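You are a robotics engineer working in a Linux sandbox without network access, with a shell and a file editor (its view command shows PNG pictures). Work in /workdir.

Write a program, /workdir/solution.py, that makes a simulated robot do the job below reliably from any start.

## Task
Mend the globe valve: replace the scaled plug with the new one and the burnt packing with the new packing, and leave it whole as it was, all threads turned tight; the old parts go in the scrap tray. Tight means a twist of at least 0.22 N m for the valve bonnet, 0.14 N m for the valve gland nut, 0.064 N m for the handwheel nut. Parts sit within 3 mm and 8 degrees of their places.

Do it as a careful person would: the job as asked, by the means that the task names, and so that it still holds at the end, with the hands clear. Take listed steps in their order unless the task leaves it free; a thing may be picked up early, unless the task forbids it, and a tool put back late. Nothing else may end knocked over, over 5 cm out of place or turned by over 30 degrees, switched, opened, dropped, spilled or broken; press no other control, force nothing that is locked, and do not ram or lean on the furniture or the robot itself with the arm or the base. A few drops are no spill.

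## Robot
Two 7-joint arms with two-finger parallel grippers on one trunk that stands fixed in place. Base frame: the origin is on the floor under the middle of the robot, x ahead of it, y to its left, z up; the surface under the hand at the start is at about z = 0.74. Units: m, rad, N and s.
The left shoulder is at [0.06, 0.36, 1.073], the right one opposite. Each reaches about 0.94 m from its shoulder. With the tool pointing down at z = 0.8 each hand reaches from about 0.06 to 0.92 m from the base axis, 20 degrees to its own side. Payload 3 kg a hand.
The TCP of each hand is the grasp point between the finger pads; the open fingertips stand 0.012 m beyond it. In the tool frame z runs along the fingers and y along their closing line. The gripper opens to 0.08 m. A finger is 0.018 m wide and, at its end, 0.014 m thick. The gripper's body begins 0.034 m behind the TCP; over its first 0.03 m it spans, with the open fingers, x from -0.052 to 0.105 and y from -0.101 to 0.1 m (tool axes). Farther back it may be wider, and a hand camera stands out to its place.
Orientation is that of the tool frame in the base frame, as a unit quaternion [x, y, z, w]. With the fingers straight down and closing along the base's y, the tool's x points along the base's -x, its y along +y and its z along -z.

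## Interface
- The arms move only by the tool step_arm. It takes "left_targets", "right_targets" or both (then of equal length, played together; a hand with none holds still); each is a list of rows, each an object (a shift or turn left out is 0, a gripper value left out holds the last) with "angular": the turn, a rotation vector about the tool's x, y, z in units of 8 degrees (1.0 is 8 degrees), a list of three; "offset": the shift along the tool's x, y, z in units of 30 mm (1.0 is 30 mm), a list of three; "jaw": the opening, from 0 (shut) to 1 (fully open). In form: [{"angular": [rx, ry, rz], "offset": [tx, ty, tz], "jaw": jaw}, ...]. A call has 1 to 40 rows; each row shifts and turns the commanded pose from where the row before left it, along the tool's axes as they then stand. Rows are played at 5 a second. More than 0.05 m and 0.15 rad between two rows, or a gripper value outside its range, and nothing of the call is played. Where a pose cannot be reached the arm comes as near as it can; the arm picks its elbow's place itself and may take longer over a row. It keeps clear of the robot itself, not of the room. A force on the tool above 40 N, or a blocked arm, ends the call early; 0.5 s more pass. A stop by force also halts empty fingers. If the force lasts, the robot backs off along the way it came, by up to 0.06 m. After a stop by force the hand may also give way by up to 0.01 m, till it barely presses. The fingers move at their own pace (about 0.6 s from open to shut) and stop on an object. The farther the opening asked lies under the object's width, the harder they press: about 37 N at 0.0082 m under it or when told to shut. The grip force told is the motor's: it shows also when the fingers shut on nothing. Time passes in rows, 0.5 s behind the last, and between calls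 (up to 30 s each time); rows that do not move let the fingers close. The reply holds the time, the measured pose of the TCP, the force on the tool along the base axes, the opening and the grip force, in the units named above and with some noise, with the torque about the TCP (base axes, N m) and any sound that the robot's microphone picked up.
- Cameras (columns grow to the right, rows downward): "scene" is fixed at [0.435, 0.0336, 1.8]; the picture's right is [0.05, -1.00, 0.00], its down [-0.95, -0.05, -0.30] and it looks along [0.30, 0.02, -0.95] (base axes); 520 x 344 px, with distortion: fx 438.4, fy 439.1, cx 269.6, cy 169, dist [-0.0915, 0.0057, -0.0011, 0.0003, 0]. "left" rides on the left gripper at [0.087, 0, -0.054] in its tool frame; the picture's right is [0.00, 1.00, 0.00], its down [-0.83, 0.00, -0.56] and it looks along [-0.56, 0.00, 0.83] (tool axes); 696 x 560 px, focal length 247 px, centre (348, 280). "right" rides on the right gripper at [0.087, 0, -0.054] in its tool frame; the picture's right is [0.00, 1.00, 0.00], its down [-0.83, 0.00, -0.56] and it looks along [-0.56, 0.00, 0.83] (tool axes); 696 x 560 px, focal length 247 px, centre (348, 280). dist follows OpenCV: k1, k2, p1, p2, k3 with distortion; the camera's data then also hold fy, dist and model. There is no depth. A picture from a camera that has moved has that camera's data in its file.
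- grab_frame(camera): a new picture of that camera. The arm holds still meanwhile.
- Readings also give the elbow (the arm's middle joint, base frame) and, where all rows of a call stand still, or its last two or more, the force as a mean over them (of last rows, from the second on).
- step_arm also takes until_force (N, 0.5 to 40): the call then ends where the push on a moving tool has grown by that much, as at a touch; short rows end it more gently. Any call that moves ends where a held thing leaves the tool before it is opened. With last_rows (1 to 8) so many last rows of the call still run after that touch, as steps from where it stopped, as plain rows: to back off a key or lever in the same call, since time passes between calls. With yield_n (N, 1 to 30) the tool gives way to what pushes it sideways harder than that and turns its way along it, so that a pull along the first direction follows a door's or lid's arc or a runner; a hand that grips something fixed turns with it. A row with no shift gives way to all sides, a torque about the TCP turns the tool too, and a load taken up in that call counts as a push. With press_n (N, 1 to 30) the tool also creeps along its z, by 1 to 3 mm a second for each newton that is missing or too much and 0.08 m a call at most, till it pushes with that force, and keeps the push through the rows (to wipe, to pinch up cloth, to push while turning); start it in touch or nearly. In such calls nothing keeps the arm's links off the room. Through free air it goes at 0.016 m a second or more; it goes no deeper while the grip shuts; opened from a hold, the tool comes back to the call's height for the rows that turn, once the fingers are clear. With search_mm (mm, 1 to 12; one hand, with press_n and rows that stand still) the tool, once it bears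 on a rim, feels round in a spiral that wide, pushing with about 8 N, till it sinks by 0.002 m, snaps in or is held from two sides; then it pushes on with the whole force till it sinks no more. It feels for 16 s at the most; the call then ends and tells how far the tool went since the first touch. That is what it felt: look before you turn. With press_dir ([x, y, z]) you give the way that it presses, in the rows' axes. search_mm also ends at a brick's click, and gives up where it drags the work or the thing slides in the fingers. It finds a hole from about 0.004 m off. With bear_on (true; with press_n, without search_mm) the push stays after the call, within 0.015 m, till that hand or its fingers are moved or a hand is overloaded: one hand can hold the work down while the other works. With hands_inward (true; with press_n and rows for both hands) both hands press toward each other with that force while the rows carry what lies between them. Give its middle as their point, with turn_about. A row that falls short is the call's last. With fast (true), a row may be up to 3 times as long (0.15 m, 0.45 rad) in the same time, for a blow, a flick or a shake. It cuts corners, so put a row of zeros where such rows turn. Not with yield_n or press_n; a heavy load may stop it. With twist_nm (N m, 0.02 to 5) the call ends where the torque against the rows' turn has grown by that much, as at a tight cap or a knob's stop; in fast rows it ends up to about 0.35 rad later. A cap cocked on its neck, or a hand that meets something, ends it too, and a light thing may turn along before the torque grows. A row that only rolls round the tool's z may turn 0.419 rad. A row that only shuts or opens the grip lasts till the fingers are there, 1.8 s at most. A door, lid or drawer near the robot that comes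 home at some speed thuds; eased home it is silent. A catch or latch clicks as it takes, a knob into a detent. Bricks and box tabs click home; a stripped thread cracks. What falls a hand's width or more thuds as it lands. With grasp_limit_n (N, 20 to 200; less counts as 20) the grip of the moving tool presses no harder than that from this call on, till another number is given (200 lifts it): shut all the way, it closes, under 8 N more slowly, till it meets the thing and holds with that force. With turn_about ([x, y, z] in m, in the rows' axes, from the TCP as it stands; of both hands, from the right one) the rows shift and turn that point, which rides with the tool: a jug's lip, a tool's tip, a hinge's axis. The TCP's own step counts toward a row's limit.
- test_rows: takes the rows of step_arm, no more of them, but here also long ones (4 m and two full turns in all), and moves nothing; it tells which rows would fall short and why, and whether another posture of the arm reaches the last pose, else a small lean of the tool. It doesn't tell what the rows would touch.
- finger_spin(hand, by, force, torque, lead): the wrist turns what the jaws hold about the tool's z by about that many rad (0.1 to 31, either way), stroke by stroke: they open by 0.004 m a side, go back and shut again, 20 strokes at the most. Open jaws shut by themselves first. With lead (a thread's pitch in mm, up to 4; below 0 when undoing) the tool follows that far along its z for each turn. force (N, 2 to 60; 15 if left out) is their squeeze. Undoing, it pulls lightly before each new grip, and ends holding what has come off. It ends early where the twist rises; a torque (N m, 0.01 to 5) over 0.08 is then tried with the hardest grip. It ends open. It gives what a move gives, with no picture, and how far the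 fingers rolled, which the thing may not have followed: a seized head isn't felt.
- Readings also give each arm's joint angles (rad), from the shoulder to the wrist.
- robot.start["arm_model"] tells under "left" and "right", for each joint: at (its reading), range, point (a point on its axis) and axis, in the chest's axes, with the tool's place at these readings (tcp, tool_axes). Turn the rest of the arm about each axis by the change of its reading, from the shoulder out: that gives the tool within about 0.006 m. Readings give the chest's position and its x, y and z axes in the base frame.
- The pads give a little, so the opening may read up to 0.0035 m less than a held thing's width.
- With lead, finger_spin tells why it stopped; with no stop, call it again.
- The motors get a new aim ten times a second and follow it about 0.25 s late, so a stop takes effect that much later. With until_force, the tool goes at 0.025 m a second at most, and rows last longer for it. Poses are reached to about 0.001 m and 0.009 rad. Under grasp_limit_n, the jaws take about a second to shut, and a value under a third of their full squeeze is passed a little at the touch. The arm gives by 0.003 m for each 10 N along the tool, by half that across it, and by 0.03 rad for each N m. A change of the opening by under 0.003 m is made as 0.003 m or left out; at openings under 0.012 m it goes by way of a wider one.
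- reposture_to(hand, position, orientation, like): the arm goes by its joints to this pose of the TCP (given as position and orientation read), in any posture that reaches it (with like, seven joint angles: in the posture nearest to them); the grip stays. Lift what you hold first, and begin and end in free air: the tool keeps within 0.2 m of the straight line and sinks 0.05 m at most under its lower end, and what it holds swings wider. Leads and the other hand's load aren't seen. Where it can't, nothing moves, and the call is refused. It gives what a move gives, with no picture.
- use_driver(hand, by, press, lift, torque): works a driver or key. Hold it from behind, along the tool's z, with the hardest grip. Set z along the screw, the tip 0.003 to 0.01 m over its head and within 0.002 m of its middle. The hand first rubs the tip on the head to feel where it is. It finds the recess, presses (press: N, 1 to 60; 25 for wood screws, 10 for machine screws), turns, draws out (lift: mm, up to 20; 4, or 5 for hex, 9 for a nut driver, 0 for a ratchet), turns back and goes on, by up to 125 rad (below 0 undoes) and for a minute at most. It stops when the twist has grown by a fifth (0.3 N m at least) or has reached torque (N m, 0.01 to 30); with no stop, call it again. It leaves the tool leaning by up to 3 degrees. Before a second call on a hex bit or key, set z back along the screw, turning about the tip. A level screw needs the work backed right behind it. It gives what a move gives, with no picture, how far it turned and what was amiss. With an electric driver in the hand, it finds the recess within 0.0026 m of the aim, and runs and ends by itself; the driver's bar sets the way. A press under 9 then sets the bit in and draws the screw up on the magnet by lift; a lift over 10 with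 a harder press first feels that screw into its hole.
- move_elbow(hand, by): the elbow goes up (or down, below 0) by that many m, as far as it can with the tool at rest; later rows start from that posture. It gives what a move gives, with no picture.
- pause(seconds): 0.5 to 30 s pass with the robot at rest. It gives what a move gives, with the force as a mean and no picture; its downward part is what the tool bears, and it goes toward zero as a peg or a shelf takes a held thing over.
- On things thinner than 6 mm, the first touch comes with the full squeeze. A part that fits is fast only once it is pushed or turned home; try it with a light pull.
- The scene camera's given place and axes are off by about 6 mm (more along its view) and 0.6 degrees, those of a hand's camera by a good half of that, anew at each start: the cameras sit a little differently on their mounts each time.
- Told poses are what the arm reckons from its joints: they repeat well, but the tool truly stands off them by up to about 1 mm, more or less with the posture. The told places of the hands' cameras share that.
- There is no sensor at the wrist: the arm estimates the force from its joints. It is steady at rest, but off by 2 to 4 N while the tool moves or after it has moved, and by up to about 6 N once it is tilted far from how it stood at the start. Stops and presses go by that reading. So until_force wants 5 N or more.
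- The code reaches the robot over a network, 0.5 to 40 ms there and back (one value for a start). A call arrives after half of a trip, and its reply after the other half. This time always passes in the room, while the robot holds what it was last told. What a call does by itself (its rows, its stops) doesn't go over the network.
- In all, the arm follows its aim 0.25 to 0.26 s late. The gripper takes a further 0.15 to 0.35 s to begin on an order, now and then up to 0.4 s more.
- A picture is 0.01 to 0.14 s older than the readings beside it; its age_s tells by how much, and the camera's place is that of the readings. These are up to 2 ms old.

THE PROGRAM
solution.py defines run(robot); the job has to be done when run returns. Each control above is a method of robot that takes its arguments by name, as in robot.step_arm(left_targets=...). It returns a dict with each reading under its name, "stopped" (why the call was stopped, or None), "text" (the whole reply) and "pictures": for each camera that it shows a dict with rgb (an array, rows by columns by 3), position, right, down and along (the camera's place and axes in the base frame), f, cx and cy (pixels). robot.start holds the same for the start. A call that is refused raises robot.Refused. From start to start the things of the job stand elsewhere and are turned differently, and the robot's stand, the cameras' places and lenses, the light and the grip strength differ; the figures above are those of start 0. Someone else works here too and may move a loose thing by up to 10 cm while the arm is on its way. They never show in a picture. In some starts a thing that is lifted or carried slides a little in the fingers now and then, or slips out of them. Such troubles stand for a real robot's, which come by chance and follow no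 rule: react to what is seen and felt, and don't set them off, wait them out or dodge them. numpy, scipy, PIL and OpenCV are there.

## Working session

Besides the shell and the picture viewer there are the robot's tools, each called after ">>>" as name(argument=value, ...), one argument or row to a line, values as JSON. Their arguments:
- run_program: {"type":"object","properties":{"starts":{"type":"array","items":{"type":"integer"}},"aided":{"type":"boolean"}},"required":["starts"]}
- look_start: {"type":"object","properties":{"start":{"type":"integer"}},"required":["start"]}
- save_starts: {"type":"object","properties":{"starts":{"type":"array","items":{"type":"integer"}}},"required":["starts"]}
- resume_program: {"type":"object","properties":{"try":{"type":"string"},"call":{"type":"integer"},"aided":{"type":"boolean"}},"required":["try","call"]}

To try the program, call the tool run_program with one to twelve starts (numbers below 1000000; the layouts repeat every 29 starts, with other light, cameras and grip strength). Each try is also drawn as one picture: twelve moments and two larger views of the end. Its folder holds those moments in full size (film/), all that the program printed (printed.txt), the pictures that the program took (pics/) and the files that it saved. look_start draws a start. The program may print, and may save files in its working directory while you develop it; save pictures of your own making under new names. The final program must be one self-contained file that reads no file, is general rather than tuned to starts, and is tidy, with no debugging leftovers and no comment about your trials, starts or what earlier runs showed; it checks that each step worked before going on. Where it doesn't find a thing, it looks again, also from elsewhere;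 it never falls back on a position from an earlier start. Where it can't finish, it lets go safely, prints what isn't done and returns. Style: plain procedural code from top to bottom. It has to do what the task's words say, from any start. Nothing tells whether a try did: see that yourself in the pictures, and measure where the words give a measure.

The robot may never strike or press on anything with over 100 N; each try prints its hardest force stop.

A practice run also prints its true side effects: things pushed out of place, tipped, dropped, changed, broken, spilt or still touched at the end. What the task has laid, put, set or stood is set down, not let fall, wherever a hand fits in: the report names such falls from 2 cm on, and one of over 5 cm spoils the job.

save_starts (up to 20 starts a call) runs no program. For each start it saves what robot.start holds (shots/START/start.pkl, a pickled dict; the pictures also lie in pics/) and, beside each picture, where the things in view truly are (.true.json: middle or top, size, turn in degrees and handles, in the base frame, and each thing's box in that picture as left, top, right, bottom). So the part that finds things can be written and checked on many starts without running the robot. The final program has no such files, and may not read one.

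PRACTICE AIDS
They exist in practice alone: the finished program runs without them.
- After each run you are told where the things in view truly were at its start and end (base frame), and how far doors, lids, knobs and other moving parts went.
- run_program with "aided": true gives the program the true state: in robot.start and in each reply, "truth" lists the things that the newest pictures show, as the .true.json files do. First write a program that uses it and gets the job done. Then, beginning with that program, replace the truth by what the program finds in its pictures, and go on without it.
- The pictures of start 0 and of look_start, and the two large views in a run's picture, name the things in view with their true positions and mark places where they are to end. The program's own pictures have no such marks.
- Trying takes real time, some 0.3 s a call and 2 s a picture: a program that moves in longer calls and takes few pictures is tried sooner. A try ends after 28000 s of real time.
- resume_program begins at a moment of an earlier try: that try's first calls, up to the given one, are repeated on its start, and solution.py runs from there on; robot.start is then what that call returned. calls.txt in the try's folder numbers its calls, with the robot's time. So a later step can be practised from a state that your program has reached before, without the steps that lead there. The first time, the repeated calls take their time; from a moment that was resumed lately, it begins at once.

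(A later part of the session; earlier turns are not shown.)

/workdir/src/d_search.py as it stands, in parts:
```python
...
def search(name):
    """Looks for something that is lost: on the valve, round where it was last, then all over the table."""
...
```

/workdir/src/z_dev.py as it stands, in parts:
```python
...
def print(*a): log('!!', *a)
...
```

```bash
cd /workdir; cat src/f_valve.py src/g_job.py
```

```text
# ---------------------------------------------------------------- work on the valve

def on_axis(height):
    return scene['valve'] + UP * height


def valve_top():
    return max([z + PARTS[name]['tall'] for name, z in fitted.items()] + [BODY_TOP])


def valve_hands():
    """The hands that reach the valve with the tool upright, the right one first."""
    hands = [hand for hand in ('right', 'left') if distance(hand, scene['valve']) < REACH - 0.005]
    return hands or [min(SIDE, key=lambda hand: distance(hand, scene['valve']))]


def over_valve(hand, height, yaw, opening):
    """Brings the hand over the valve, finds the valve's axis afresh and returns the view."""
    pose = make_pose(on_axis(height), yaw)
    if np.linalg.norm(aim[hand][:2] - pose[:2]) < 0.01 and np.hypot(*aim[hand][4:]) < 0.1:
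        glide(hand, at_height(aim[hand], pose[2]))
        glide(hand, pose, opening)
    else:
        travel(hand, pose, opening)
    return see_valve(hand)


def hold_wheel(hand):
    """Grips the handwheel from the side, so that the spindle cannot turn."""
    yaw = -SIDE[hand] * np.radians(80)
    pose = make_pose(on_axis(0.158) - 0.003 * heading(yaw), yaw, np.radians(84))
    above = shifted(pose, UP * 0.05 - 0.03 * heading(yaw))
    travel(hand, at_height(above, TRAVEL + 0.06), 0.08)
    glide(hand, above)
    see_valve(hand)
    pose[:3] = on_axis(0.158) - 0.003 * heading(yaw)
    glide(hand, shifted(pose, UP * 0.02))
    link['holding'] = hand
    if feel(hand, pose, force=10, step=0.004):
        raise Setback('something is in the way of the hand that holds the wheel')
    if abs(set_jaws(hand, 0) - PARTS['wheel']['jaws']) > 0.004:
        raise Setback('the wheel is not in the fingers')


def release_wheel():
    hand = link['holding']
    if hand:
        go_home(OTHER[hand])
        set_jaws(hand, 0.08)
        link['holding'] = None
        glide(hand, shifted(aim[hand], UP * 0.03 - 0.07 * heading(aim[hand][3])))
        go_home(hand)


def stroke_ends(hand):
    """The smallest and the greatest yaw that the wrist's last joint allows here."""
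    now = reading(hand, 'joint angles')[6]
    low, high = link['roll range'][hand]
    return sorted(aim[hand][3] + SIDE[hand] * (angle - now) for angle in (low + 0.3, high - 0.3))


def roll_poses(hand, start, end, height, climb):
    return [make_pose(on_axis(height + climb * k), start + (end - start) * k) for k in (0, 1)]


def orbit_poses(hand, start, end, height, climb):
    """The tilted hand circles the bonnet's neck, with the spindle between its palm and its camera."""
    poses = []
    for k in np.linspace(0, 1, int(np.ceil(abs(end - start) / 0.26)) + 1):
        toward = start + (end - start) * k
        point = on_axis(height + climb * k) - 0.003 * heading(toward)
        poses.append(make_pose(point, toward - SIDE[hand] * np.pi, np.radians(38), toward))
    return poses


def unscrew(hand, name, poses_for, start, end):
    """Turns a part, stroke by stroke, till it follows a light pull. It ends in the fingers."""
    (turns, pitch), size, share = THREADS[name], PARTS[name], (end - start) / TURN
    shut, wide = jaw_row(0), jaw_row(size['jaws'] + 0.012)
    set_jaws(hand, 0)
    for stroke in range(int(2.2 * turns / share)):
        if abs(reading(hand, 'opening') - size['jaws']) > 0.0035:
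            raise Setback(f'the fingers are not on the {name}')
        climb = np.clip(size['seat'] + turns * pitch - fitted[name], 0, pitch * share)
        poses = poses_for(hand, start, end, fitted[name] + size['grip'], climb)
        move(hand, *poses[1:], turn=0.4 if stroke else 0.2, fast=True)
        fitted[name] += climb
        if fitted[name] > size['seat'] + 0.85 * turns * pitch:
            move(hand, shifted(poses[-1], UP * 0.0045), step=0.0023, after=[{}, {}])
            if tool(hand)[0][2] - poses[-1][2] > 0.003:
                return
            move(hand, poses[-1])
        back = poses_for(hand, end, start, fitted[name] + size['grip'], 0)
        move(hand, *back[1:], turn=0.42, before=[wide], after=[shut], fast=True)
    raise Setback(f'the {name} does not come off its thread')


def descend_on(hand, name, yaw):
    """Brings the open fingers down round a part on the valve."""
    height = max(fitted[name] + PARTS[name]['grip'], LOWEST_OVER_SPINDLE if 'spindle' in fitted else 0.0)
    over_valve(hand, valve_top() + 0.03, bearing(hand, scene['valve']), clearing(name))
    if abs(yaw - aim[hand][3]) > 0.3:
        glide(hand, make_pose(aim[hand][:3], yaw))
    glide(hand, make_pose(on_axis(height + 0.012), yaw))
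    if feel(hand, make_pose(on_axis(height), yaw), force=8, step=0.004):
        if aim[hand][2] > on_axis(height)[2] + 0.002:
            lose(name, scene['valve'])
            raise Setback(f'something is in the way of the fingers at the {name}')


def draw_off(hand):
    """Lifts the held part straight up till it is clear of the valve; one that sticks is lowered back."""
    name, start = held[hand]['name'], aim[hand]
    lift = on_axis(valve_top() + 0.008 + 0.025 * (name == 'spindle'))[2] - held_foot(hand)[2]
    try:
        if feel(hand, shifted(start, UP * max(lift, 0.005)), force=14, step=0.005):
            play(hand, [{}, {}])
            raise Caught(f'the {name} is caught on the valve')
    except Setback:
        held.pop(hand, None)
        lose(name, scene['valve'])
        feel(hand, at_height(aim[hand], start[2]), step=0.003)
        set_jaws(hand, clearing(name))
        raise


def unscrew_from_above(hand, name):
    yaw = mid_yaw(hand, scene['valve']) - 2.3
    descend_on(hand, name, yaw)
    unscrew(hand, name, roll_poses, yaw, stroke_ends(hand)[1])
    close_on(hand, name, tool(hand)[0] - UP * PARTS[name]['grip'], np.eye(3))
    draw_off(hand)


def lift_off(hand, name):
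    descend_on(hand, name, bearing(hand, scene['valve']))
    close_on(hand, name, on_axis(fitted[name]), np.eye(3))
    draw_off(hand)


def unscrew_bonnet():
    """Undoes the bonnet and leaves it resting on its thread."""
    hand = valve_hands()[0]
    height, ahead = fitted['bonnet'] + PARTS['bonnet']['grip'], bearing(hand, scene['valve'])
    over_valve(hand, SPINDLE_TIP + 0.03, ahead, 0.046)
    rise(hand)
    untwist(hand, 0.3)
    while True:
        start, end = sorted([ahead + SIDE[hand] * scene['orbit'], ahead - SIDE[hand] * np.radians(10)])
        poses = orbit_poses(hand, start, end, height, 0)
        behind = shifted(poses[0], -0.04 * heading(start) + UP * 0.01)
        scene['orbit'] = max(scene['orbit'] - 0.2, 0.8)
        if scene['orbit'] == 0.8 or reachable(hand, at_height(behind, TRAVEL), behind, *poses):
            break
    travel(hand, behind)
    glide(hand, shifted(poses[0], -0.012 * heading(start)))
    try:
        if feel(hand, poses[0], force=8, step=0.004):
            raise Setback('something is in the way of the fingers at the bonnet')
        unscrew(hand, 'bonnet', orbit_poses, start, end)
        feel(hand, shifted(aim[hand], -UP * 0.008))
    finally:
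        set_jaws(hand, 0.046)
        glide(hand, shifted(aim[hand], UP * 0.01 - 0.065 * axes_of(aim[hand])[:, 2] * [1, 1, 0]))
        glide(hand, make_pose([*aim[hand][:2], TRAVEL], aim[hand][3]))
    for name in fitted.keys() & {'bonnet', 'old packing'}:
        fitted[name] = PARTS[name]['seat'] + BONNET_LIFT


def lower_onto(hand, rest, mouth, yaw):
    """Lowers the held part onto the valve till its foot is at the rest height; it stays in the fingers."""
    name = held[hand]['name']
    travel(hand, carrying_pose(hand, on_axis(mouth + 0.025), bearing(hand, scene['valve'])))
    see_held(hand, see_valve(hand))
    if abs(standing_tilt(held[hand]['axes'][:, 2])) > 0.12:
        raise Setback(f'the {name} has swung in the fingers')
    goal = carrying_pose(hand, on_axis(rest - 0.003), yaw)
    if 'spindle' in fitted:
        goal[2] = max(goal[2], on_axis(LOWEST_OVER_SPINDLE)[2])
    if abs(yaw - aim[hand][3]) > 0.6:
        glide(hand, at_height(goal, aim[hand][2]))
    glide(hand, carrying_pose(hand, on_axis(mouth + 0.006), yaw))
    for nudge in range(12):
        aside = 0.0008 * np.sqrt(nudge) * heading(yaw + 2.4 * nudge)
        if nudge:
            move(hand, shifted(aim[hand], UP * 0.003), at_height(shifted(goal, aside), aim[hand][2] + 0.003))
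        if not feel(hand, shifted(goal, aside), step=0.003) or held_foot(hand)[2] < on_axis(rest + 0.003)[2]:
            return
    raise Setback(f'the {name} does not go onto the valve')


def screw_down(hand, name, turns, pitch):
    """Runs the held part down its thread to a little short of its seat."""
    start, end, size = stroke_ends(hand)[0], aim[hand][3], PARTS[name]
    share, height = (end - start) / TURN, held_foot(hand)[2] - TABLE - 0.0008
    shut, wide = jaw_row(0), jaw_row(size['jaws'] + 0.012)
    move(hand, *[carrying_pose(hand, on_axis(height - pitch * share * k), end - share * TURN * k)
                 for k in np.linspace(0, 1, 15)[1:]], turn=0.4, fast=True)
    del held[hand]
    done = share
    while True:
        fitted[name] = size['seat'] + pitch * (turns - done)
        share = min(share, turns - 0.15 - done)
        if share < 0.01:
            break
        first, last = roll_poses(hand, end, end - share * TURN, fitted[name] + size['grip'] - 0.0005, -pitch * share)
        move(hand, first, turn=0.42, before=[wide], after=[shut], fast=True)
        move(hand, last, turn=0.4, fast=True)
        done += share
    move(hand, make_pose(aim[hand][:3], (start + end) / 2), turn=0.42, before=[wide], fast=True)


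def tighten(hand, name, torque):
    """Twists a part on till it stands still under the torque."""
    for _ in range(5):
        text = call('finger_spin', hand=hand, by=7, force=30, torque=torque, lead=1000 * THREADS[name][1])['text']
        adopt_measured(hand)
        rolled = re.search(r'fingers rolled: *(-?[\d.]+)', text)
        if 'torque asked' in text and rolled and abs(float(rolled[1])) < 0.1:
            return
        move(hand, at_height(aim[hand], on_axis(PARTS[name]['seat'] + PARTS[name]['grip'])[2]))
    raise Setback(f'the {name} does not get tight')


def square_spindle():
    """Turns the spindle's square in line with the valve by pinching it between the flat pads."""
    hand = valve_hands()[0]
    ahead = bearing(hand, scene['valve'])
    see_valve_yaw([over_valve(hand, SPINDLE_TIP + 0.03, ahead, 0.022)])
    yaw = ahead + wrap(scene['valve yaw'] - ahead, np.pi / 2)
    glide(hand, make_pose(on_axis(SPINDLE_TIP + 0.016), yaw))
    if feel(hand, make_pose(on_axis(0.1695), yaw), force=8, step=0.005):
        raise Setback('something is in the way of the fingers at the spindle')
    for twist in (0.5, -0.5, 0.25):
        if set_jaws(hand, 0) < 0.0083:
            move(hand, make_pose(on_axis(0.1695), yaw), after=[jaw_row(0.022)])
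            return
        move(hand, make_pose(on_axis(0.1695), yaw + twist), before=[jaw_row(0.022)])
    raise Setback('the square of the spindle does not line up')


# ---------------------------------------------------------------- the job

def take_off(hand, name):
    """Gets a part off the valve and into a hand."""
    if name == 'nut':
        hold_wheel(OTHER[hand])
    try:
        if name in THREADS:
            unscrew_from_above(hand, name)
        else:
            lift_off(hand, name)
    except Caught:
        if name == 'spindle' and search_on_valve(name):
            unscrew_bonnet()
        raise
    release_wheel()


def remove(name):
    if name in fitted:
        hand = valve_hands()[0]
        take_off(hand, name)
        set_down(hand, free_spot([hand]))


def scrap(name, end):
    """Takes an old part off the valve and sets it down in one end of the tray."""
    carriers = [hand for hand in ('right', 'left') if distance(hand, scene['tray'][0]) < REACH - 0.02]
    carriers = carriers or [min(SIDE, key=lambda hand: distance(hand, scene['tray'][0]))]
    if name in fitted:
        hand = ([hand for hand in valve_hands() if hand in carriers] + valve_hands())[0]
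        take_off(hand, name)
        if hand not in carriers:
            set_down(hand, free_spot(SIDE))
    if name in loose and not scrapped(name):
        hand = fetch(name, carriers, upright=False)
    if not held:
        return
    middle = scene['tray'][0]
    yaw = bearing(hand, middle)
    travel(hand, make_pose(middle + UP * 0.23 - 0.03 * heading(yaw), yaw))
    view = look(hand)
    if not find_tray([view], middle, 0.16):
        lost['tray'] = middle
        raise Setback('the tray is not where it was')
    middle, yaw = scene['tray']
    set_down(hand, np.array([*(middle + 0.02 * end * heading(yaw))[:2], FLOORS['tray']]), view)
    if not scrapped(name):
        raise Setback(f'the {name} is not in the tray')


def scrapped(name):
    return name in loose and in_tray(middle_of(name, loose[name]['foot'], loose[name]['axes']))


def check_seated(name, rest):
    """Looks whether a part has gone home on the valve; one that stands too high is taken off again."""
    lose(name, scene['valve'])
    if not search_on_valve(name):
        raise Setback(f'the {name} is not on the valve')
    if fitted[name] > rest + 0.003:
        remove(name)
        raise Setback(f'the {name} did not go home')
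    note_fitted(name, rest)


def refit(name, mouth):
    """Puts a part on the valve that needs no turning."""
    rest = rest_height(name)
    if name not in fitted:
        hand = fetch(name, valve_hands())
        yaw = bearing(hand, scene['valve'])
        if name == 'wheel':
            spokes = DOWN @ held[hand]['axes'][:, 0]
            yaw += wrap(scene['valve yaw'] - np.arctan2(spokes[1], spokes[0]) - yaw, np.pi / 2)
        lower_onto(hand, rest, mouth, yaw)
        let_go(hand)
        note_fitted(name, rest)
    check_seated(name, rest)


def screw_on(name, turns, torque):
    """Puts a nut on its thread, runs it down and tightens it."""
    hand, seat = valve_hands()[0], PARTS[name]['seat']
    rest = rest_height(name) + THREADS[name][0] * THREADS[name][1]
    if name not in fitted:
        fetch(name, [hand])
    if name == 'nut':
        hold_wheel(OTHER[hand])
    if name in fitted:
        descend_on(hand, name, mid_yaw(hand, scene['valve']))
    else:
        lower_onto(hand, rest, SPINDLE_TIP, mid_yaw(hand, scene['valve']) + 2.3)
        screw_down(hand, name, turns, (rest - seat) / turns)
    tighten(hand, name, torque)
    fitted.update({part: PARTS[part]['seat'] for part in fitted})
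    release_wheel()
    check_seated(name, seat)


def persist(task, step, *arguments):
    """Carries out one step of the job, and begins it again after a setback."""
    for attempt in range(6):
        try:
            if attempt:
                make_safe()
            for name in sorted(lost, key=lambda name: name != 'valve'):
                search(name)
            return step(*arguments)
        except Setback as setback:
            print(f'Setback while trying to {task}: {setback}.')
    raise Setback(f'could not {task}')


STEPS = [
    ('find the valve and its spares', survey),
    ('take off the handwheel nut', remove, 'nut'),
    ('take off the handwheel', remove, 'wheel'),
    ('take off the gland nut', remove, 'gland'),
    ('take off the gland follower', remove, 'follower'),
    ('undo the bonnet', unscrew_bonnet),
    ('scrap the burnt packing', scrap, 'old packing', 1),
    ('lift out the bonnet and the spindle', remove, 'spindle'),
    ('scrap the scaled plug', scrap, 'old plug', -1),
    ('fit the new plug', refit, 'new plug', BODY_TOP),
    ('fit the spindle and the bonnet', refit, 'spindle', 0.118),
    ('fit the new packing', refit, 'new packing', SPINDLE_TIP),
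    ('fit the gland follower', refit, 'follower', SPINDLE_TIP),
    ('tighten the gland nut and, through it, the bonnet', screw_on, 'gland', 8, 0.33),
    ('line up the spindle', square_spindle),
    ('fit the handwheel', refit, 'wheel', SPINDLE_TIP),
    ('fit the washer', refit, 'washer', SPINDLE_TIP),
    ('tighten the handwheel nut', screw_on, 'nut', 6, 0.13),
]


def withdraw():
    """Lets go of everything and takes both hands away."""
    for _ in range(3):
        try:
            make_safe()
            for hand in SIDE:
                go_home(hand)
            return
        except Setback as setback:
            print(f'Setback while drawing back: {setback}.')


def run(robot):
    start = robot.start
    chest, chest_axes = np.array(start['chest position']), np.array(start['chest axes'])
    for store in (link, aim, command, held, loose, lost, fitted, cameras, scene):
        store.clear()
    link.update(robot=robot, readings=start, home=set(SIDE), holding=None)
    link['shoulder'] = {hand: chest + start['arm_model'][hand]['point'][0] @ chest_axes for hand in SIDE}
    link['roll range'] = {hand: start['arm_model'][hand]['range'][6] for hand in SIDE}
    for hand in SIDE:
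        adopt_measured(hand)
    fitted.update({name: part['seat'] for name, part in PARTS.items() if 'new' not in name})
    scene.update({'blocked': {}, 'orbit': np.radians(100), 'valve yaw': 0.0})
    for index, step in enumerate(STEPS):
        try:
            persist(*step)
        except Setback:
            print('Not done: ' + '; '.join(task for task, *_ in STEPS[index:]) + '.')
            break
    else:
        missing = [name for name in ('old packing', 'old plug') if not scrapped(name)]
        print(f'Not done: put the {" and the ".join(missing)} in the tray.' if missing else 'The valve is mended.')
    withdraw()
```

```bash
cd /workdir; cat src/z_dev.py dev/vl.py dev/t6.py dev/sum.sh dev/build.sh dev/ed.py; ls runs | tail -20; ls dev
```

```text
# ---- development hooks
import builtins, pickle, time, json, os, traceback, functools
np.set_printoptions(precision=4, suppress=True, linewidth=220)
LOG = open('log.txt', 'a')
def log(*a): builtins.print(*a, file=LOG, flush=True)
def print(*a): log('!!', *a)
KNOWN, COUNT, DEPTH, LAST = {}, [0], [0], {}
CFG = json.load(open('/workdir/dev/cfg.json'))
NAMES = {'nut': 'handwheel nut', 'wheel': 'red handwheel', 'gland': 'valve gland nut', 'follower': 'gland follower', 'old packing': 'burnt packing', 'washer': 'wheel washer',
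         'new packing': 'new packing', 'bonnet': 'valve bonnet', 'spindle': 'valve spindle', 'old plug': 'scaled plug', 'new plug': 'new plug'}
_call = call
def call(control, **a):
    if COUNT[0] == 0:
        for t in link['robot'].start.get('truth', []): KNOWN[t['name']] = t
    try: r = _call(control, **a)
    except Setback as e: log('   refused', e); raise
    COUNT[0] += 1
    for t in r.get('truth', []): KNOWN[t['name']] = t
    ind = ' ' * DEPTH[0]
    if control == 'test_rows':
        if 'fall short' in r['text']: log(ind, f'#{COUNT[0]} test', r['text'][:150])
        return r
    if control == 'pause': return r
    h = a.get('hand') or a.get('camera') or ('left' if 'left_targets' in a else 'right')
    if control == 'grab_frame':
        pic = r['pictures'][h]; n = f'p{COUNT[0]:04d}'
        cv2.imwrite(n + '.png', pic['rgb'][..., ::-1])
        st = {k: v for k, v in link['readings'].items() if k not in ('pictures', 'text', 'arm_model', 'truth')}
        tag = ' '.join(f.name for f in traceback.extract_stack()[-12:-1] if f.name not in ('g', 'persist', 'run', 'look'))
        pickle.dump(dict(pic={k: v for k, v in pic.items() if k != 'rgb'}, state=st, hand=h, tag=tag, known=dict(KNOWN), held=held, loose=loose, fitted=fitted, lost=lost, settled=True,
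                         holding=link['holding'], shoulder=link['shoulder'], cameras=cameras, scene={k: v for k, v in scene.items() if k != 'bare'}), open(n + '.pkl', 'wb'))
        log(ind, f'#{COUNT[0]} pic {h}')
        return r
    p, R = tool(h)
    o = {k: v for k, v in a.items() if 'targets' not in k and k not in ('hand', 'fast', 'position', 'orientation', 'like')}
    rows = a.get(h + '_targets', []); q = r[h + '_joint angles']
    log(ind, f"#{COUNT[0]} [{r['time']:.0f}] {h[0]} {control[:4]} n={len(rows)} {o or ''} p={p} yaw={np.degrees(aim[h][3]):.0f} t={np.degrees(np.hypot(*aim[h][4:])):.0f} d={((p-aim[h][:3])*1000).round(1)} F={r[h+'_contact_force']} Mz={r[h+'_moment'][2]} w={r[h+'_opening']} q3={q[2]:.1f} q7={q[6]:.1f}")
    for l in r['text'].split('\n'):
        if not l.startswith(('time', 'left_', 'right_', 'chest', 'left joints', 'right joints', 'stops so far')): log(ind, '     |', l.replace("the force on the tool changed by as much as was asked; the commanded pose now lies on the row's line, as far along as the tool got", 'touch'))
    return r
def traced(f):
    @functools.wraps(f)
    def g(*a, **k):
        log(' ' * DEPTH[0] + '>', f.__name__, *[x for x in a if isinstance(x, (str, float, int))], f"t={link['readings']['time']:.0f}")
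        DEPTH[0] += 1
        try: return f(*a, **k)
        except Setback as e: log(' ' * DEPTH[0] + '< Setback', f.__name__, e); raise
        finally: DEPTH[0] -= 1
    return g
for _n in 'survey hold_wheel release_wheel unscrew unscrew_bonnet unscrew_from_above lift_off draw_off set_down fetch pick_up lower_onto screw_down tighten square_spindle search search_in search_on_valve make_safe'.split():
    globals()[_n] = traced(globals()[_n])
def watch(name, report):
    f = globals()[name]
    def g(*a, **k):
        r = f(*a, **k)
        try: report(r, *a, **k)
        except Exception as e: log('   (report)', name, repr(e))
        return r
    globals()[name] = g
def mm(v): return (1000 * np.array(v)).round(1)
def off(name, foot, axes):
    t = KNOWN.get(NAMES[name])
    return '-' if not t else f"err={mm(middle_of(name, foot, axes) - t['centre'])} tilt={np.degrees(np.arccos(np.clip(axes[2, 2], -1, 1))):.0f}/{t['tilt']}"
watch('fit_loose', lambda r, v, n, *a: LAST.setdefault('loose', []).append(round(float(r[0]), 2)))
watch('fit_valve', lambda r, *a: LAST.update(valve=r[0]))
watch('fit_rigid', lambda r, *a: LAST.update(rigid=r[0]))
watch('see_loose', lambda r, v, n, near: log('@L', n, r, LAST.pop('loose', [])[-5:], *((off(n, loose[n]['foot'], loose[n]['axes']), loose[n]['floor']) if r else ())))
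watch('likely_places', lambda r, v, n, *a: len(v) > 1 and (LAST.pop('loose', 0), log('@P', n, [(round(float(f[0]), 2), *f[1][:2].round(3).tolist(), int(np.degrees(f[2]))) for f in r[:4]])))
watch('see_valve', lambda r, h: log('@V', round(LAST['valve'], 2), scene['valve'][:2], mm(scene['valve'] - KNOWN['globe valve body']['centre'])[:2] if KNOWN else ''))
watch('see_valve_yaw', lambda r, v: log('@Y', round(LAST['rigid'], 2), round(np.degrees(scene['valve yaw'])), KNOWN.get('globe valve body', {}).get('yaw', -90) + 90))
watch('find_tray', lambda r, *a: log('@T', r, scene['tray'], KNOWN.get('scrap tray', {}).get('centre')))
watch('find_leaflet', lambda r, *a: log('@F', round(LAST['rigid'], 2), scene.get('leaflet'), KNOWN.get('globe valve leaflet', {}).get('centre')))
watch('height_on_valve', lambda r, v, n: log('@H', n, r and mm(r - rest_height(n)), LAST.get('height'), KNOWN and r and mm(r + TABLE - KNOWN[NAMES[n]]['foot_top_z'][0])))
watch('see_held', lambda r, h, v: log('@G', held[h]['name'], mm(held[h]['foot']), round(np.degrees(standing_tilt(held[h]['axes'][:, 2])), 1), off(held[h]['name'], held_foot(h), tool(h)[1] @ held[h]['axes'])))
_see_held = see_held
def see_held(h, v):
    log('@g', held[h]['name'], mm(held[h]['foot']), off(held[h]['name'], held_foot(h), tool(h)[1] @ held[h]['axes'])); _see_held(h, v)
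_persist = persist
STEP = [0]
STORES = ('aim', 'command', 'held', 'loose', 'lost', 'fitted', 'scene', 'cameras', 'KNOWN')
def persist(task, step, *a):
    STEP[0] += 1
    res = CFG.get('resume')
    if res:
        k = CFG['step']
        if STEP[0] < k: return
        if STEP[0] == k:
            st = pickle.load(open(f'/workdir/runs/{res}/state{k}.pkl', 'rb'))
            for n in STORES: globals()[n].clear(); globals()[n].update(st[n])
            link.update(st['link']); COUNT[0] = st['count']
    if STEP[0] > CFG.get('last', 99) or STEP[0] in CFG.get('skip', []): return
    st = {n: globals()[n] for n in STORES}
    st.update(link={k: v for k, v in link.items() if k not in ('robot', 'readings')}, count=COUNT[0])
    pickle.dump(st, open(f'state{STEP[0]}.pkl', 'wb'))
    log(f"=== step {STEP[0]} {task} call={COUNT[0]} t={link['readings']['time']:.0f}")
    return _persist(task, step, *a)
if CFG.get('extra'): exec(open('/workdir/dev/' + CFG['extra']).read())
_run = run
def run(robot):
    if 'arm_model' not in robot.start:
        s0 = pickle.load(open('/workdir/shots/0/start.pkl', 'rb'))
        robot.start['arm_model'] = s0['arm_model']
    try: _run(robot)
    except Exception: log('Error', traceback.format_exc()); builtins.print(traceback.format_exc()[-150:])
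    for n, t in KNOWN.items():
        if 'centre' in t: log('END', n, t['centre'], t.get('yaw'), t.get('tilt'))
import pickle, glob, cv2, numpy as np
def load(f):
    d = pickle.load(open(f + '.pkl', 'rb')); d['pic']['rgb'] = cv2.imread(f + '.png')[..., ::-1].copy(); d['file'] = f
    return d
def pics(run): return [f[:-4] for f in sorted(glob.glob(f'/workdir/runs/{run}/p*.pkl'))]
def meta(f): return pickle.load(open(f + '.pkl', 'rb'))
import builtins, sys
def solution(extra=('d_see.py','d_find.py')):
    G = {}
    for f in ('a_head.py', 'b_motion.py', 'c_room.py') + tuple(extra):
        exec(compile(open('/workdir/src/' + f).read(), f, 'exec'), G)
    np.set_printoptions(precision=2, suppress=True, linewidth=200)
    return G
def draw(view, pixels_list, box=None, sc=4, rgb=None):
    im = view['rgb'] if rgb is None else rgb
    allp = np.vstack([p.reshape(-1, 2) for p in pixels_list])
    if box is None:
        lo = np.maximum(allp.min(0) - 10, 0).astype(int); hi = np.minimum(allp.max(0) + 10, [695, 559]).astype(int)
    else: lo, hi = np.array(box[:2]), np.array(box[2:])
    c = cv2.resize(np.ascontiguousarray(im[lo[1]:hi[1], lo[0]:hi[0]]), None, fx=sc, fy=sc, interpolation=cv2.INTER_CUBIC)
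    for P, col in zip(pixels_list, [(0, 255, 0), (255, 0, 255), (0, 255, 255)]):
        for u in (P.mean(1) if P.ndim == 3 else P):
            q = (u - lo + 0.5) * sc - 0.5; cv2.circle(c, (int(q[0] * 16), int(q[1] * 16)), 12, col, -1, cv2.LINE_AA, 4)
    return c[::-1, ::-1].copy()
def sheet(ims, cols, f='/workdir/pics/m.png', labels=None):
    h = max(i.shape[0] for i in ims); w = max(i.shape[1] for i in ims)
    W = np.zeros((h * ((len(ims) + cols - 1) // cols), w * cols, 3), np.uint8)
    for k, i in enumerate(ims):
        W[h * (k // cols):, w * (k % cols):][:i.shape[0], :i.shape[1]] = i
        if labels: cv2.putText(W, labels[k], (w * (k % cols) + 3, h * (k // cols) + 14), 0, 0.45, (255, 255, 0))
    cv2.imwrite(f, W[..., ::-1])
from scipy.spatial.transform import Rotation
MP = np.array([0.0868, 0, -0.0534]); MA = np.array([[0, -0.8269, -0.5623], [1, 0, 0], [0, -0.5623, 0.8269]]); MA /= np.linalg.norm(MA, axis=0)
def stage(G, d):
    """makes the solution's functions see this stored picture"""
    h = d['hand']; pic = d['pic']; st = dict(d['state'])
    if not d.get('settled'):
        R = np.array([pic['right'], pic['down'], pic['along']]).T @ MA.T
        st[h + '_position'] = pic['position'] - R @ MP; st[h + '_orientation'] = Rotation.from_matrix(R).as_quat()
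    G['link'].update(readings=st, holding=d.get('holding'))
    G['call'] = lambda c, **a: {'pictures': {h: pic}}
    for k in ('held', 'loose', 'fitted', 'scene'): G[k].clear(); G[k].update(pickle.loads(pickle.dumps(d[k])))
    if not d.get('settled') and 'wheel' in G['fitted']: G['fitted']['washer'] = 0.165
    return h
def get(G, run, n):
    d = load(f'/workdir/runs/{run}/p{n:04d}' if isinstance(n, int) else n); h = stage(G, d)
    G['cameras'].update(d['cameras']); G['lost'].clear(); G['lost'].update(d['lost']); G['link']['shoulder'] = d['shoulder']
    v = G['look'](h); v['rgb'] = d['pic']['rgb']; return d, v
def views(G, run, want=lambda d: True):
    G['cameras'].clear()
    for f in pics(run):
        m = meta(f)
        if m['hand'] not in G['cameras']:
            h = stage(G, load(f)); assert G['calibrate'](h), f
        if want(m):
            d = load(f); h = stage(G, d); v = G['look'](h); v['rgb'] = d['pic']['rgb']; yield d, v
RUNS = ['030_start1','030_start3','031_start0','031_start5','031_start9','031_start14','031_start18','031_start23']
NAMES = {'nut': 'handwheel nut', 'wheel': 'red handwheel', 'gland': 'valve gland nut', 'follower': 'gland follower', 'old packing': 'burnt packing', 'washer': 'wheel washer',
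         'new packing': 'new packing', 'bonnet': 'valve bonnet', 'spindle': 'valve spindle', 'old plug': 'scaled plug', 'new plug': 'new plug'}
import sys; sys.path.insert(0,'/workdir/dev')
import vl, numpy as np, cv2
G=vl.solution(); globals().update({k:v for k,v in G.items() if not k.startswith('__')})
ims=[];lab=[]
for run in sys.argv[1:]:
  for f in vl.pics(run):
    m=vl.meta(f)
    if m['hand'] in m['held']:
        d,v=vl.get(G,run,f); h=d['hand']; g=held[h]; p,A=tool(h); n=g['name']
        O=turned_outline(shape(n,-BONNET_HANG),((v['eye']-p)@A-g['foot'])@g['axes']); W=(O@g['axes'].T+g['foot'])@A.T+p
        P=project(v,W); c=P.reshape(-1,2); box=[*(c.min(0)-12).astype(int),*(c.max(0)+12).astype(int)]; sc=300//(box[2]-box[0])
        P=P[sample(v['clear'],P.mean(1))>0.5]
        ims+= [vl.draw(v,[P[:0]],box,sc),vl.draw(v,[P],box,sc)]; lab+=[n,f'{match(v,W,np.zeros((1,3)))[0]:.2f}']
vl.sheet(ims[:16],4,labels=lab)
cd /workdir; date; for d in runs/$1_*; do echo == $d $(grep "=== step" $d/log.txt | tail -1 | sed 's/=== step \([0-9]*\).* t=/\1:/'); grep -n "!!\|Error\|refused" $d/log.txt | sed 's/!! Setback while trying to//' | head -${2:-6} | cut -c1-170; done
cd /workdir/src
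F="a_head.py b_motion.py c_room.py d_see.py d_find.py d_search.py e_handle.py f_valve.py g_job.py"
case "$1" in
dev) cat $F z_dev.py > ../solution.py;;
final) cat $F > ../solution.py;;
esac
python /workdir/dev/lint.py
def sub(f,*pairs):
    f='/workdir/src/'+f
    s=open(f).read()
    for a,b in pairs:
        assert s.count(a)==1,(s.count(a),a)
        s=s.replace(a,b)
    open(f,'w').write(s)
def fn(f,name,new):
    """replaces a whole top-level function"""
    import re
    f='/workdir/src/'+f; s=open(f).read()
    m=re.search(r'^def '+name+r'\(.*?(?=\n\n\n|\Z)',s,re.S|re.M); assert m,name
    if new: s=s[:m.start()]+new.strip('\n')+('\n' if m.end()==len(s) else '')+s[m.end():]
    else: s=s[:m.start()]+s[m.end()+3:]
    open(f,'w').write(s)
029_start2
029_start3
030_start1
030_start3
031_start0
031_start14
031_start18
031_start23
031_start5
031_start9
032_start0
033_start1
034_start1
034_start24
035_start1
035_start12
035_start18
035_start20
035_start24
035_start25
build.sh
cal1.py
cfg.json
col.py
cons.py
ed.py
hough.py
hshow.py
kin.py
lay.py
lib0.py
lib1.py
lib2.py
lint.py
mont.py
pad1.py
pad2.py
pad3.py
prof.py
rect.py
sum.sh
t1.py
t2.py
t3.py
t4.py
t5.py
t6.py
track.py
vl.py
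```

```bash
cd /workdir; python dev/t6.py 035_start1; grep -h "@g\|@G" runs/035_start1/log.txt | cut -c1-130
```

```text
@g nut [-0.   0.  14.4] err=[ 1.2  0.3 -0.1] tilt=0/0
@G nut [ 0.3  0.  15.3] -0.2 err=[ 0.9  0.3 -1. ] tilt=0/0
@g wheel [ 0.4  0.  12.8] err=[-0.1 -0.3  0.1] tilt=0/0
@G wheel [ 1.1  0.  12.7] 0.1 err=[-0.8 -0.7  0.2] tilt=0/0
@g gland [-0.1  0.  33. ] err=[0.1 0.1 0.9] tilt=0/0
@G gland [ 0.7  0.  33.1] -0.3 err=[0.7 0.8 0.8] tilt=0/0
@g follower [ 0.8  0.  14.2] err=[-0.1  0.5  0.2] tilt=0/0
@G follower [-1.2  0.  16.9] 0.2 err=[ 1.6  1.5 -2.5] tilt=0/0
@g old packing [ 0.6  0.  17.5] err=[ 0.5  0.  -0.5] tilt=0/0
@G old packing [-2.   0.  19.5] 0.1 err=[ 3.1  0.4 -2.5] tilt=0/0
@g spindle [ 0.1  0.  65.5] err=[ 1.   0.6 -0.1] tilt=0/0
@G spindle [ 0.5  0.  66.7] 0.0 err=[ 0.7  0.4 -1.4] tilt=0/0
@g old plug [-0.1  0.  47.5] err=[-0.8  0.1  0.3] tilt=0/0
@G old plug [-0.6  0.  46. ] -4.1 err=[-2.1 -0.1  1.8] tilt=4/0
@g new plug [-0.2  0.  47. ] err=[ 0.2  0.  -0.5] tilt=0/0
@G new plug [-0.1  0.  45.5] -4.1 err=[-1.5 -1.   0.9] tilt=4/0
@g spindle [-0.6  0.  65.5] err=[-0.1  0.8 -0.2] tilt=0/0
@G spindle [ 0.2  0.  65.4] 0.4 err=[-0.5  0.6 -0.2] tilt=0/0
@g new packing [ 0.1 -0.  13.2] err=[ 0.2  0.5 -0.2] tilt=0/0
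@G new packing [-4.1 -0.  17. ] 0.0 err=[ 3.8 -1.8 -4. ] tilt=0/0
@g follower [ 0.6  0.  13.3] err=[-0.1  0.3  0.2] tilt=0/0
@G follower [ 1.5  0.  12.6] 0.2 err=[-0.8 -0.1  0.9] tilt=0/0
@g gland [-0.9  0.  33.2] err=[ 0.5 -0.   0.2] tilt=0/0
@G gland [ 0.6  0.  32.2] -1.2 err=[-1.  -0.9  1.2] tilt=1/0
@g wheel [-0.6  0.  13.3] err=[0.6 0.3 0.3] tilt=0/0
@G wheel [ 0.2  0.  13.5] 0.2 err=[-0.1 -0.1  0.1] tilt=0/0
@g nut [ 0.1  0.  13.3] err=[ 0.4  0.3 -0.5] tilt=0/0
@G nut [ 0.1  0.  13.3] -0.1 err=[ 0.4  0.3 -0.5] tilt=0/0
```

View /workdir/pics/m.png

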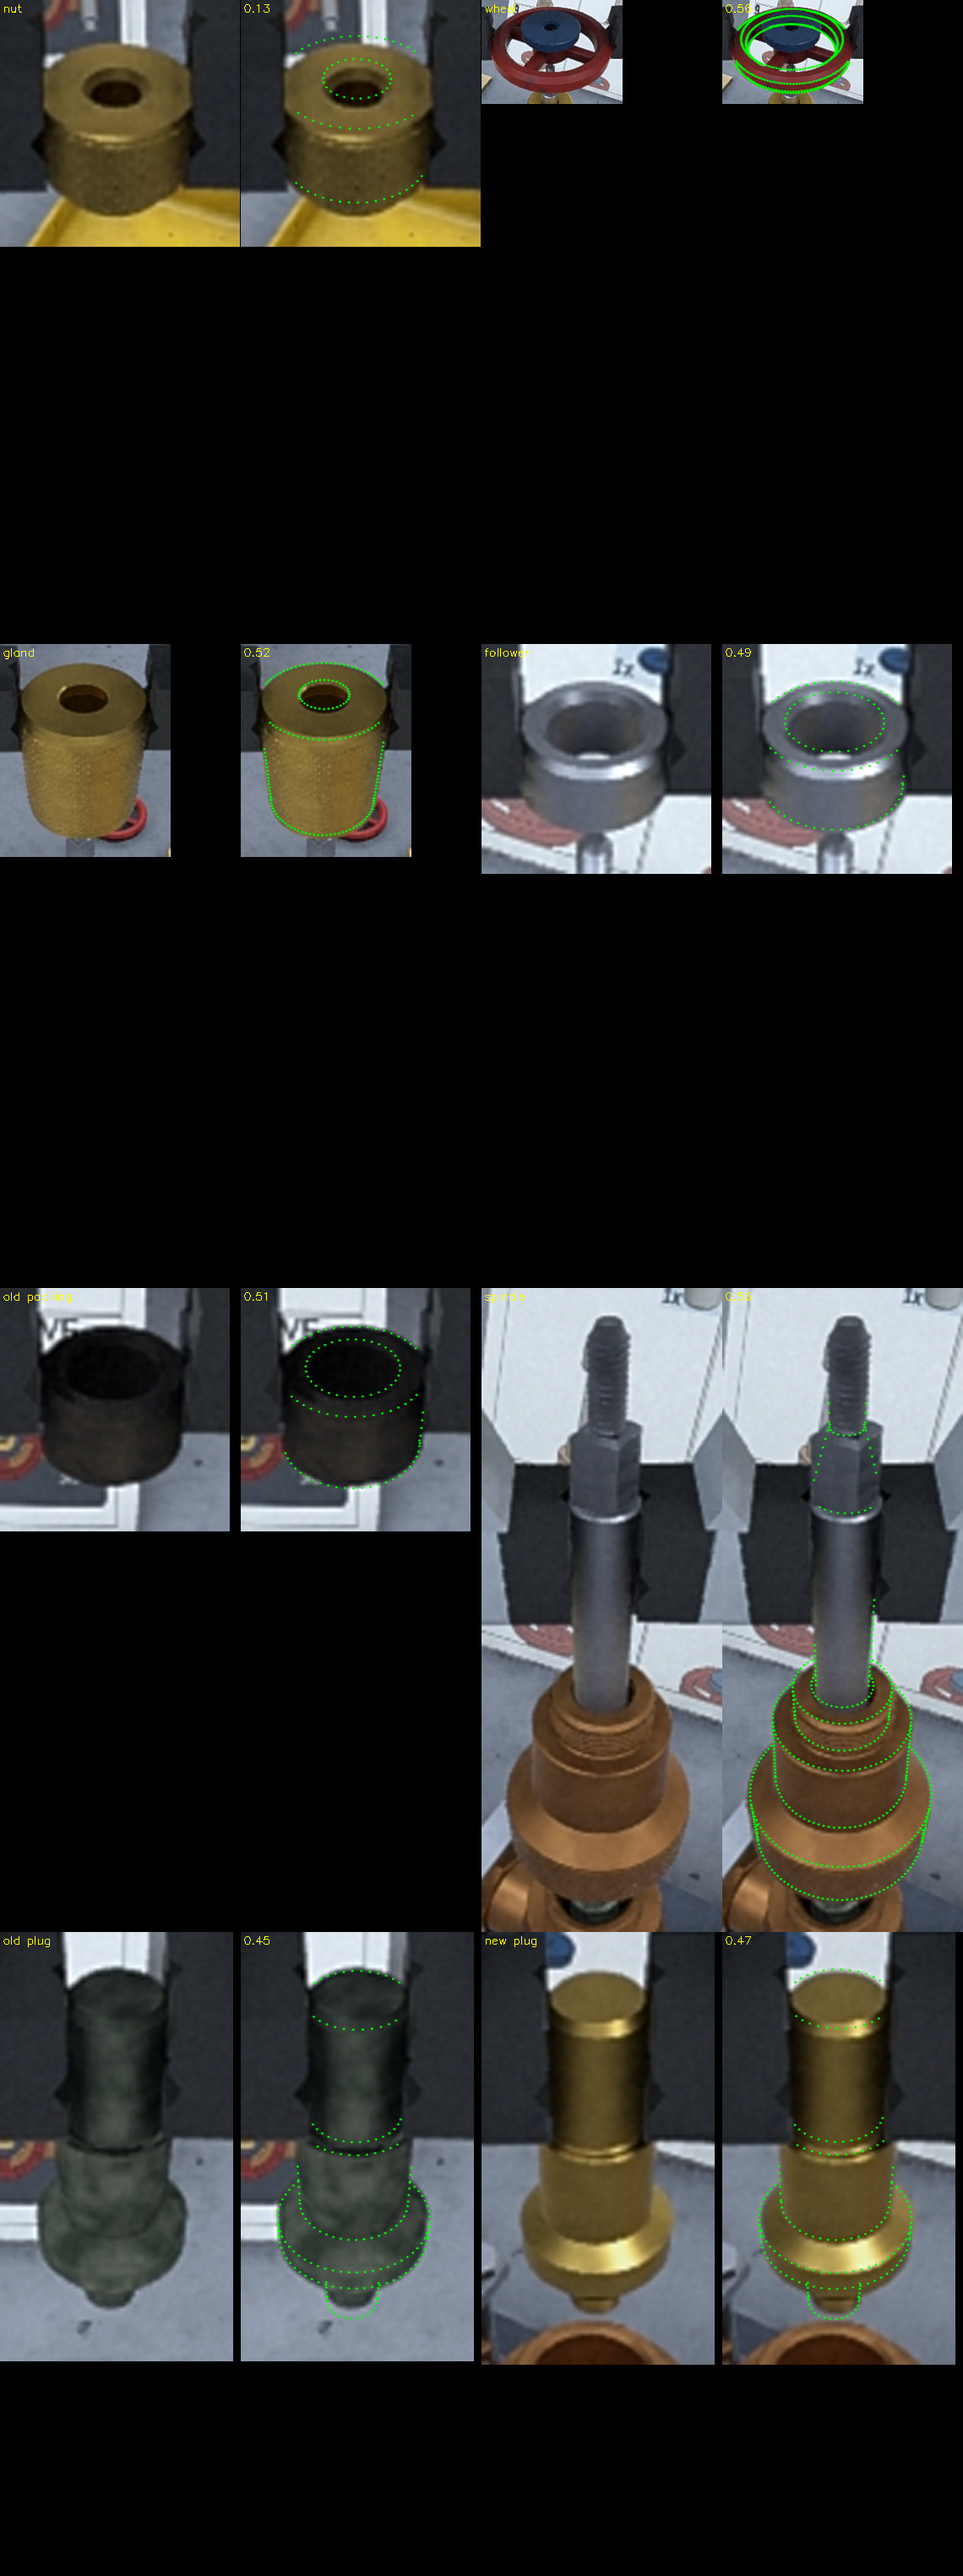

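```bash
cd /workdir; grep -h "@g" runs/03[45]_*/log.txt | python -c "
import sys,re,numpy as np
for l in sys.stdin:
    m=re.search(r'err=\[(.*?)\] tilt=(\S+)',l)
    if m:
        e=np.array(m[1].split(),float)
        a,b=m[2].split('/')
        if np.abs(e).max()>1.5 or abs(float(a)-float(b))>2 and abs(float(a)+float(b)-180)>2: print(l.strip())
"; grep -c "@g" runs/03[45]_*/log.txt; sed -n 405,540p runs/035_start18/log.txt | cut -c1-200 | grep -v " r step\| l step" | head -90
```

```text
@g new plug [ 0.3  0.  47. ] err=[-1.2  0.2  3.4] tilt=0/1
@g old plug [ 0.1  0.  46.9] err=[-1.6 -0.7 -0.1] tilt=0/0
@g new packing [-3.6  0.   9.3] err=[-0.7  0.1 -0.6] tilt=94/90
@g new plug [-39.5   0.   23.9] err=[ 1.4 -4.5 -0.1] tilt=79/78
@g new packing [-0.3  0.  14.4] err=[-0.4  0.7  3. ] tilt=0/0
runs/034_start1/log.txt:0
runs/034_start24/log.txt:0
runs/035_start1/log.txt:14
runs/035_start12/log.txt:12
runs/035_start18/log.txt:8
runs/035_start20/log.txt:16
runs/035_start24/log.txt:15
runs/035_start25/log.txt:16
  #401 pic right
  #405 pic right
 > search_in new plug t=540
@P new plug [(0.41, 0.738, -0.316, 0), (0.3, 0.587, -0.1, 98), (0.29, 0.702, -0.296, 0), (0.26, 0.771, 0.217, 0)]
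   #410 pic right
@L new plug True [0.31, 0.26, 0.24, 0.2, 0.4] err=[ 186.1 -256.2    7.5] tilt=70/98 0.744
> fetch new plug t=546
 > pick_up right new plug -0.2113929464858515 0.15707963267948966 t=546
   #417 pic right
@L new plug False [0.26, 0.2, 0.18, 0.18, 0.2]
  < Setback pick_up the new plug is not where it was
 < Setback fetch the new plug is not where it was
!! Setback while trying to fit the new plug: the new plug is not where it was.
> make_safe t=553
 > release_wheel t=557
> search new plug t=557
  #423 pic right
@L new plug False [0.23, 0.14, 0.2, 0.21, 0.24]
  #431 pic left
  #435 pic left
  #439 pic left
  #443 pic left
  #450 pic right
  #454 pic right
 > search_in new plug t=587
@P new plug [(0.4, 0.738, -0.316, 0), (0.29, 0.587, -0.1, 98), (0.27, 0.702, -0.296, 0), (0.27, 0.771, 0.217, 0)]
   #459 pic right
@L new plug False [0.28, 0.23, 0.25, 0.19, 0.24]
   #465 pic right
@L new plug True [0.38, 0.28, 0.35, 0.25, 0.34] err=[-0.7 -1.2 -0.5] tilt=98/98 0.74
> fetch new plug t=601
 > pick_up right new plug -0.532737060778826 0.0 t=601
   #472 pic right
@L new plug True [0.28, 0.36, 0.26, 0.2] err=[72.9 21.4 -0.3] tilt=96/98 0.74
  < Setback pick_up the new plug has moved
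 < Setback fetch the new plug has moved
!! Setback while trying to fit the new plug: the new plug has moved.
> make_safe t=608
 > release_wheel t=611
> fetch new plug t=611
 > pick_up right new plug 0.4813478046535353 0.3141592653589793 t=611
   #479 pic right
@L new plug False [0.18, 0.21, 0.25]
  < Setback pick_up the new plug is not where it was
 < Setback fetch the new plug is not where it was
!! Setback while trying to fit the new plug: the new plug is not where it was.
> make_safe t=615
 > release_wheel t=619
> search new plug t=619
  #485 pic right
@L new plug False [0.22, 0.32, 0.23]
  #490 [631] l repo n=0  p=[0.4204 0.3998 1.1018] yaw=0 t=0 d=[ 0.3 -0.2 -1.1] F=[-0.4, 0.5, -0.7] Mz=0.14 w=0.08 q3=0.4 q7=-0.3
  #494 pic left
  #497 [638] l repo n=0  p=[0.5843 0.2307 1.0502] yaw=0 t=0 d=[0.2 0.9 0.2] F=[-0.5, -0.8, 0.0] Mz=-0.14 w=0.08 q3=0.7 q7=0.2
  #501 pic left
  #504 [646] l repo n=0  p=[0.7642 0.2602 1.05  ] yaw=0 t=0 d=[0.1 0.4 0. ] F=[-0.1, -0.8, -1.1] Mz=-0.03 w=0.08 q3=-0.1 q7=0.1
  #508 pic left
  #512 pic left
  #519 pic right
  #523 pic right
 > search_in new plug t=660
@P new plug [(0.4, 0.738, -0.316, 0), (0.34, 0.587, -0.128, 0), (0.28, 0.702, -0.296, 0), (0.27, 0.773, 0.217, 0)]
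   #528 pic right
@L new plug True [0.31, 0.24, 0.19, 0.22, 0.35] err=[ 185.7 -255.9    7.5] tilt=71/98 0.744
> fetch new plug t=668
 > pick_up right new plug -0.21782069186973751 0.15707963267948966 t=668
   #535 pic right
@L new plug False [0.18, 0.19, 0.17, 0.18, 0.17]
  < Setback pick_up the new plug is not where it was
 < Setback fetch the new plug is not where it was
!! Setback while trying to fit the new plug: the new plug is not where it was.
> make_safe t=676
 > release_wheel t=679
> search new plug t=679
  #541 pic right
@L new plug False [0.23, 0.14, 0.19, 0.22, 0.23]
```

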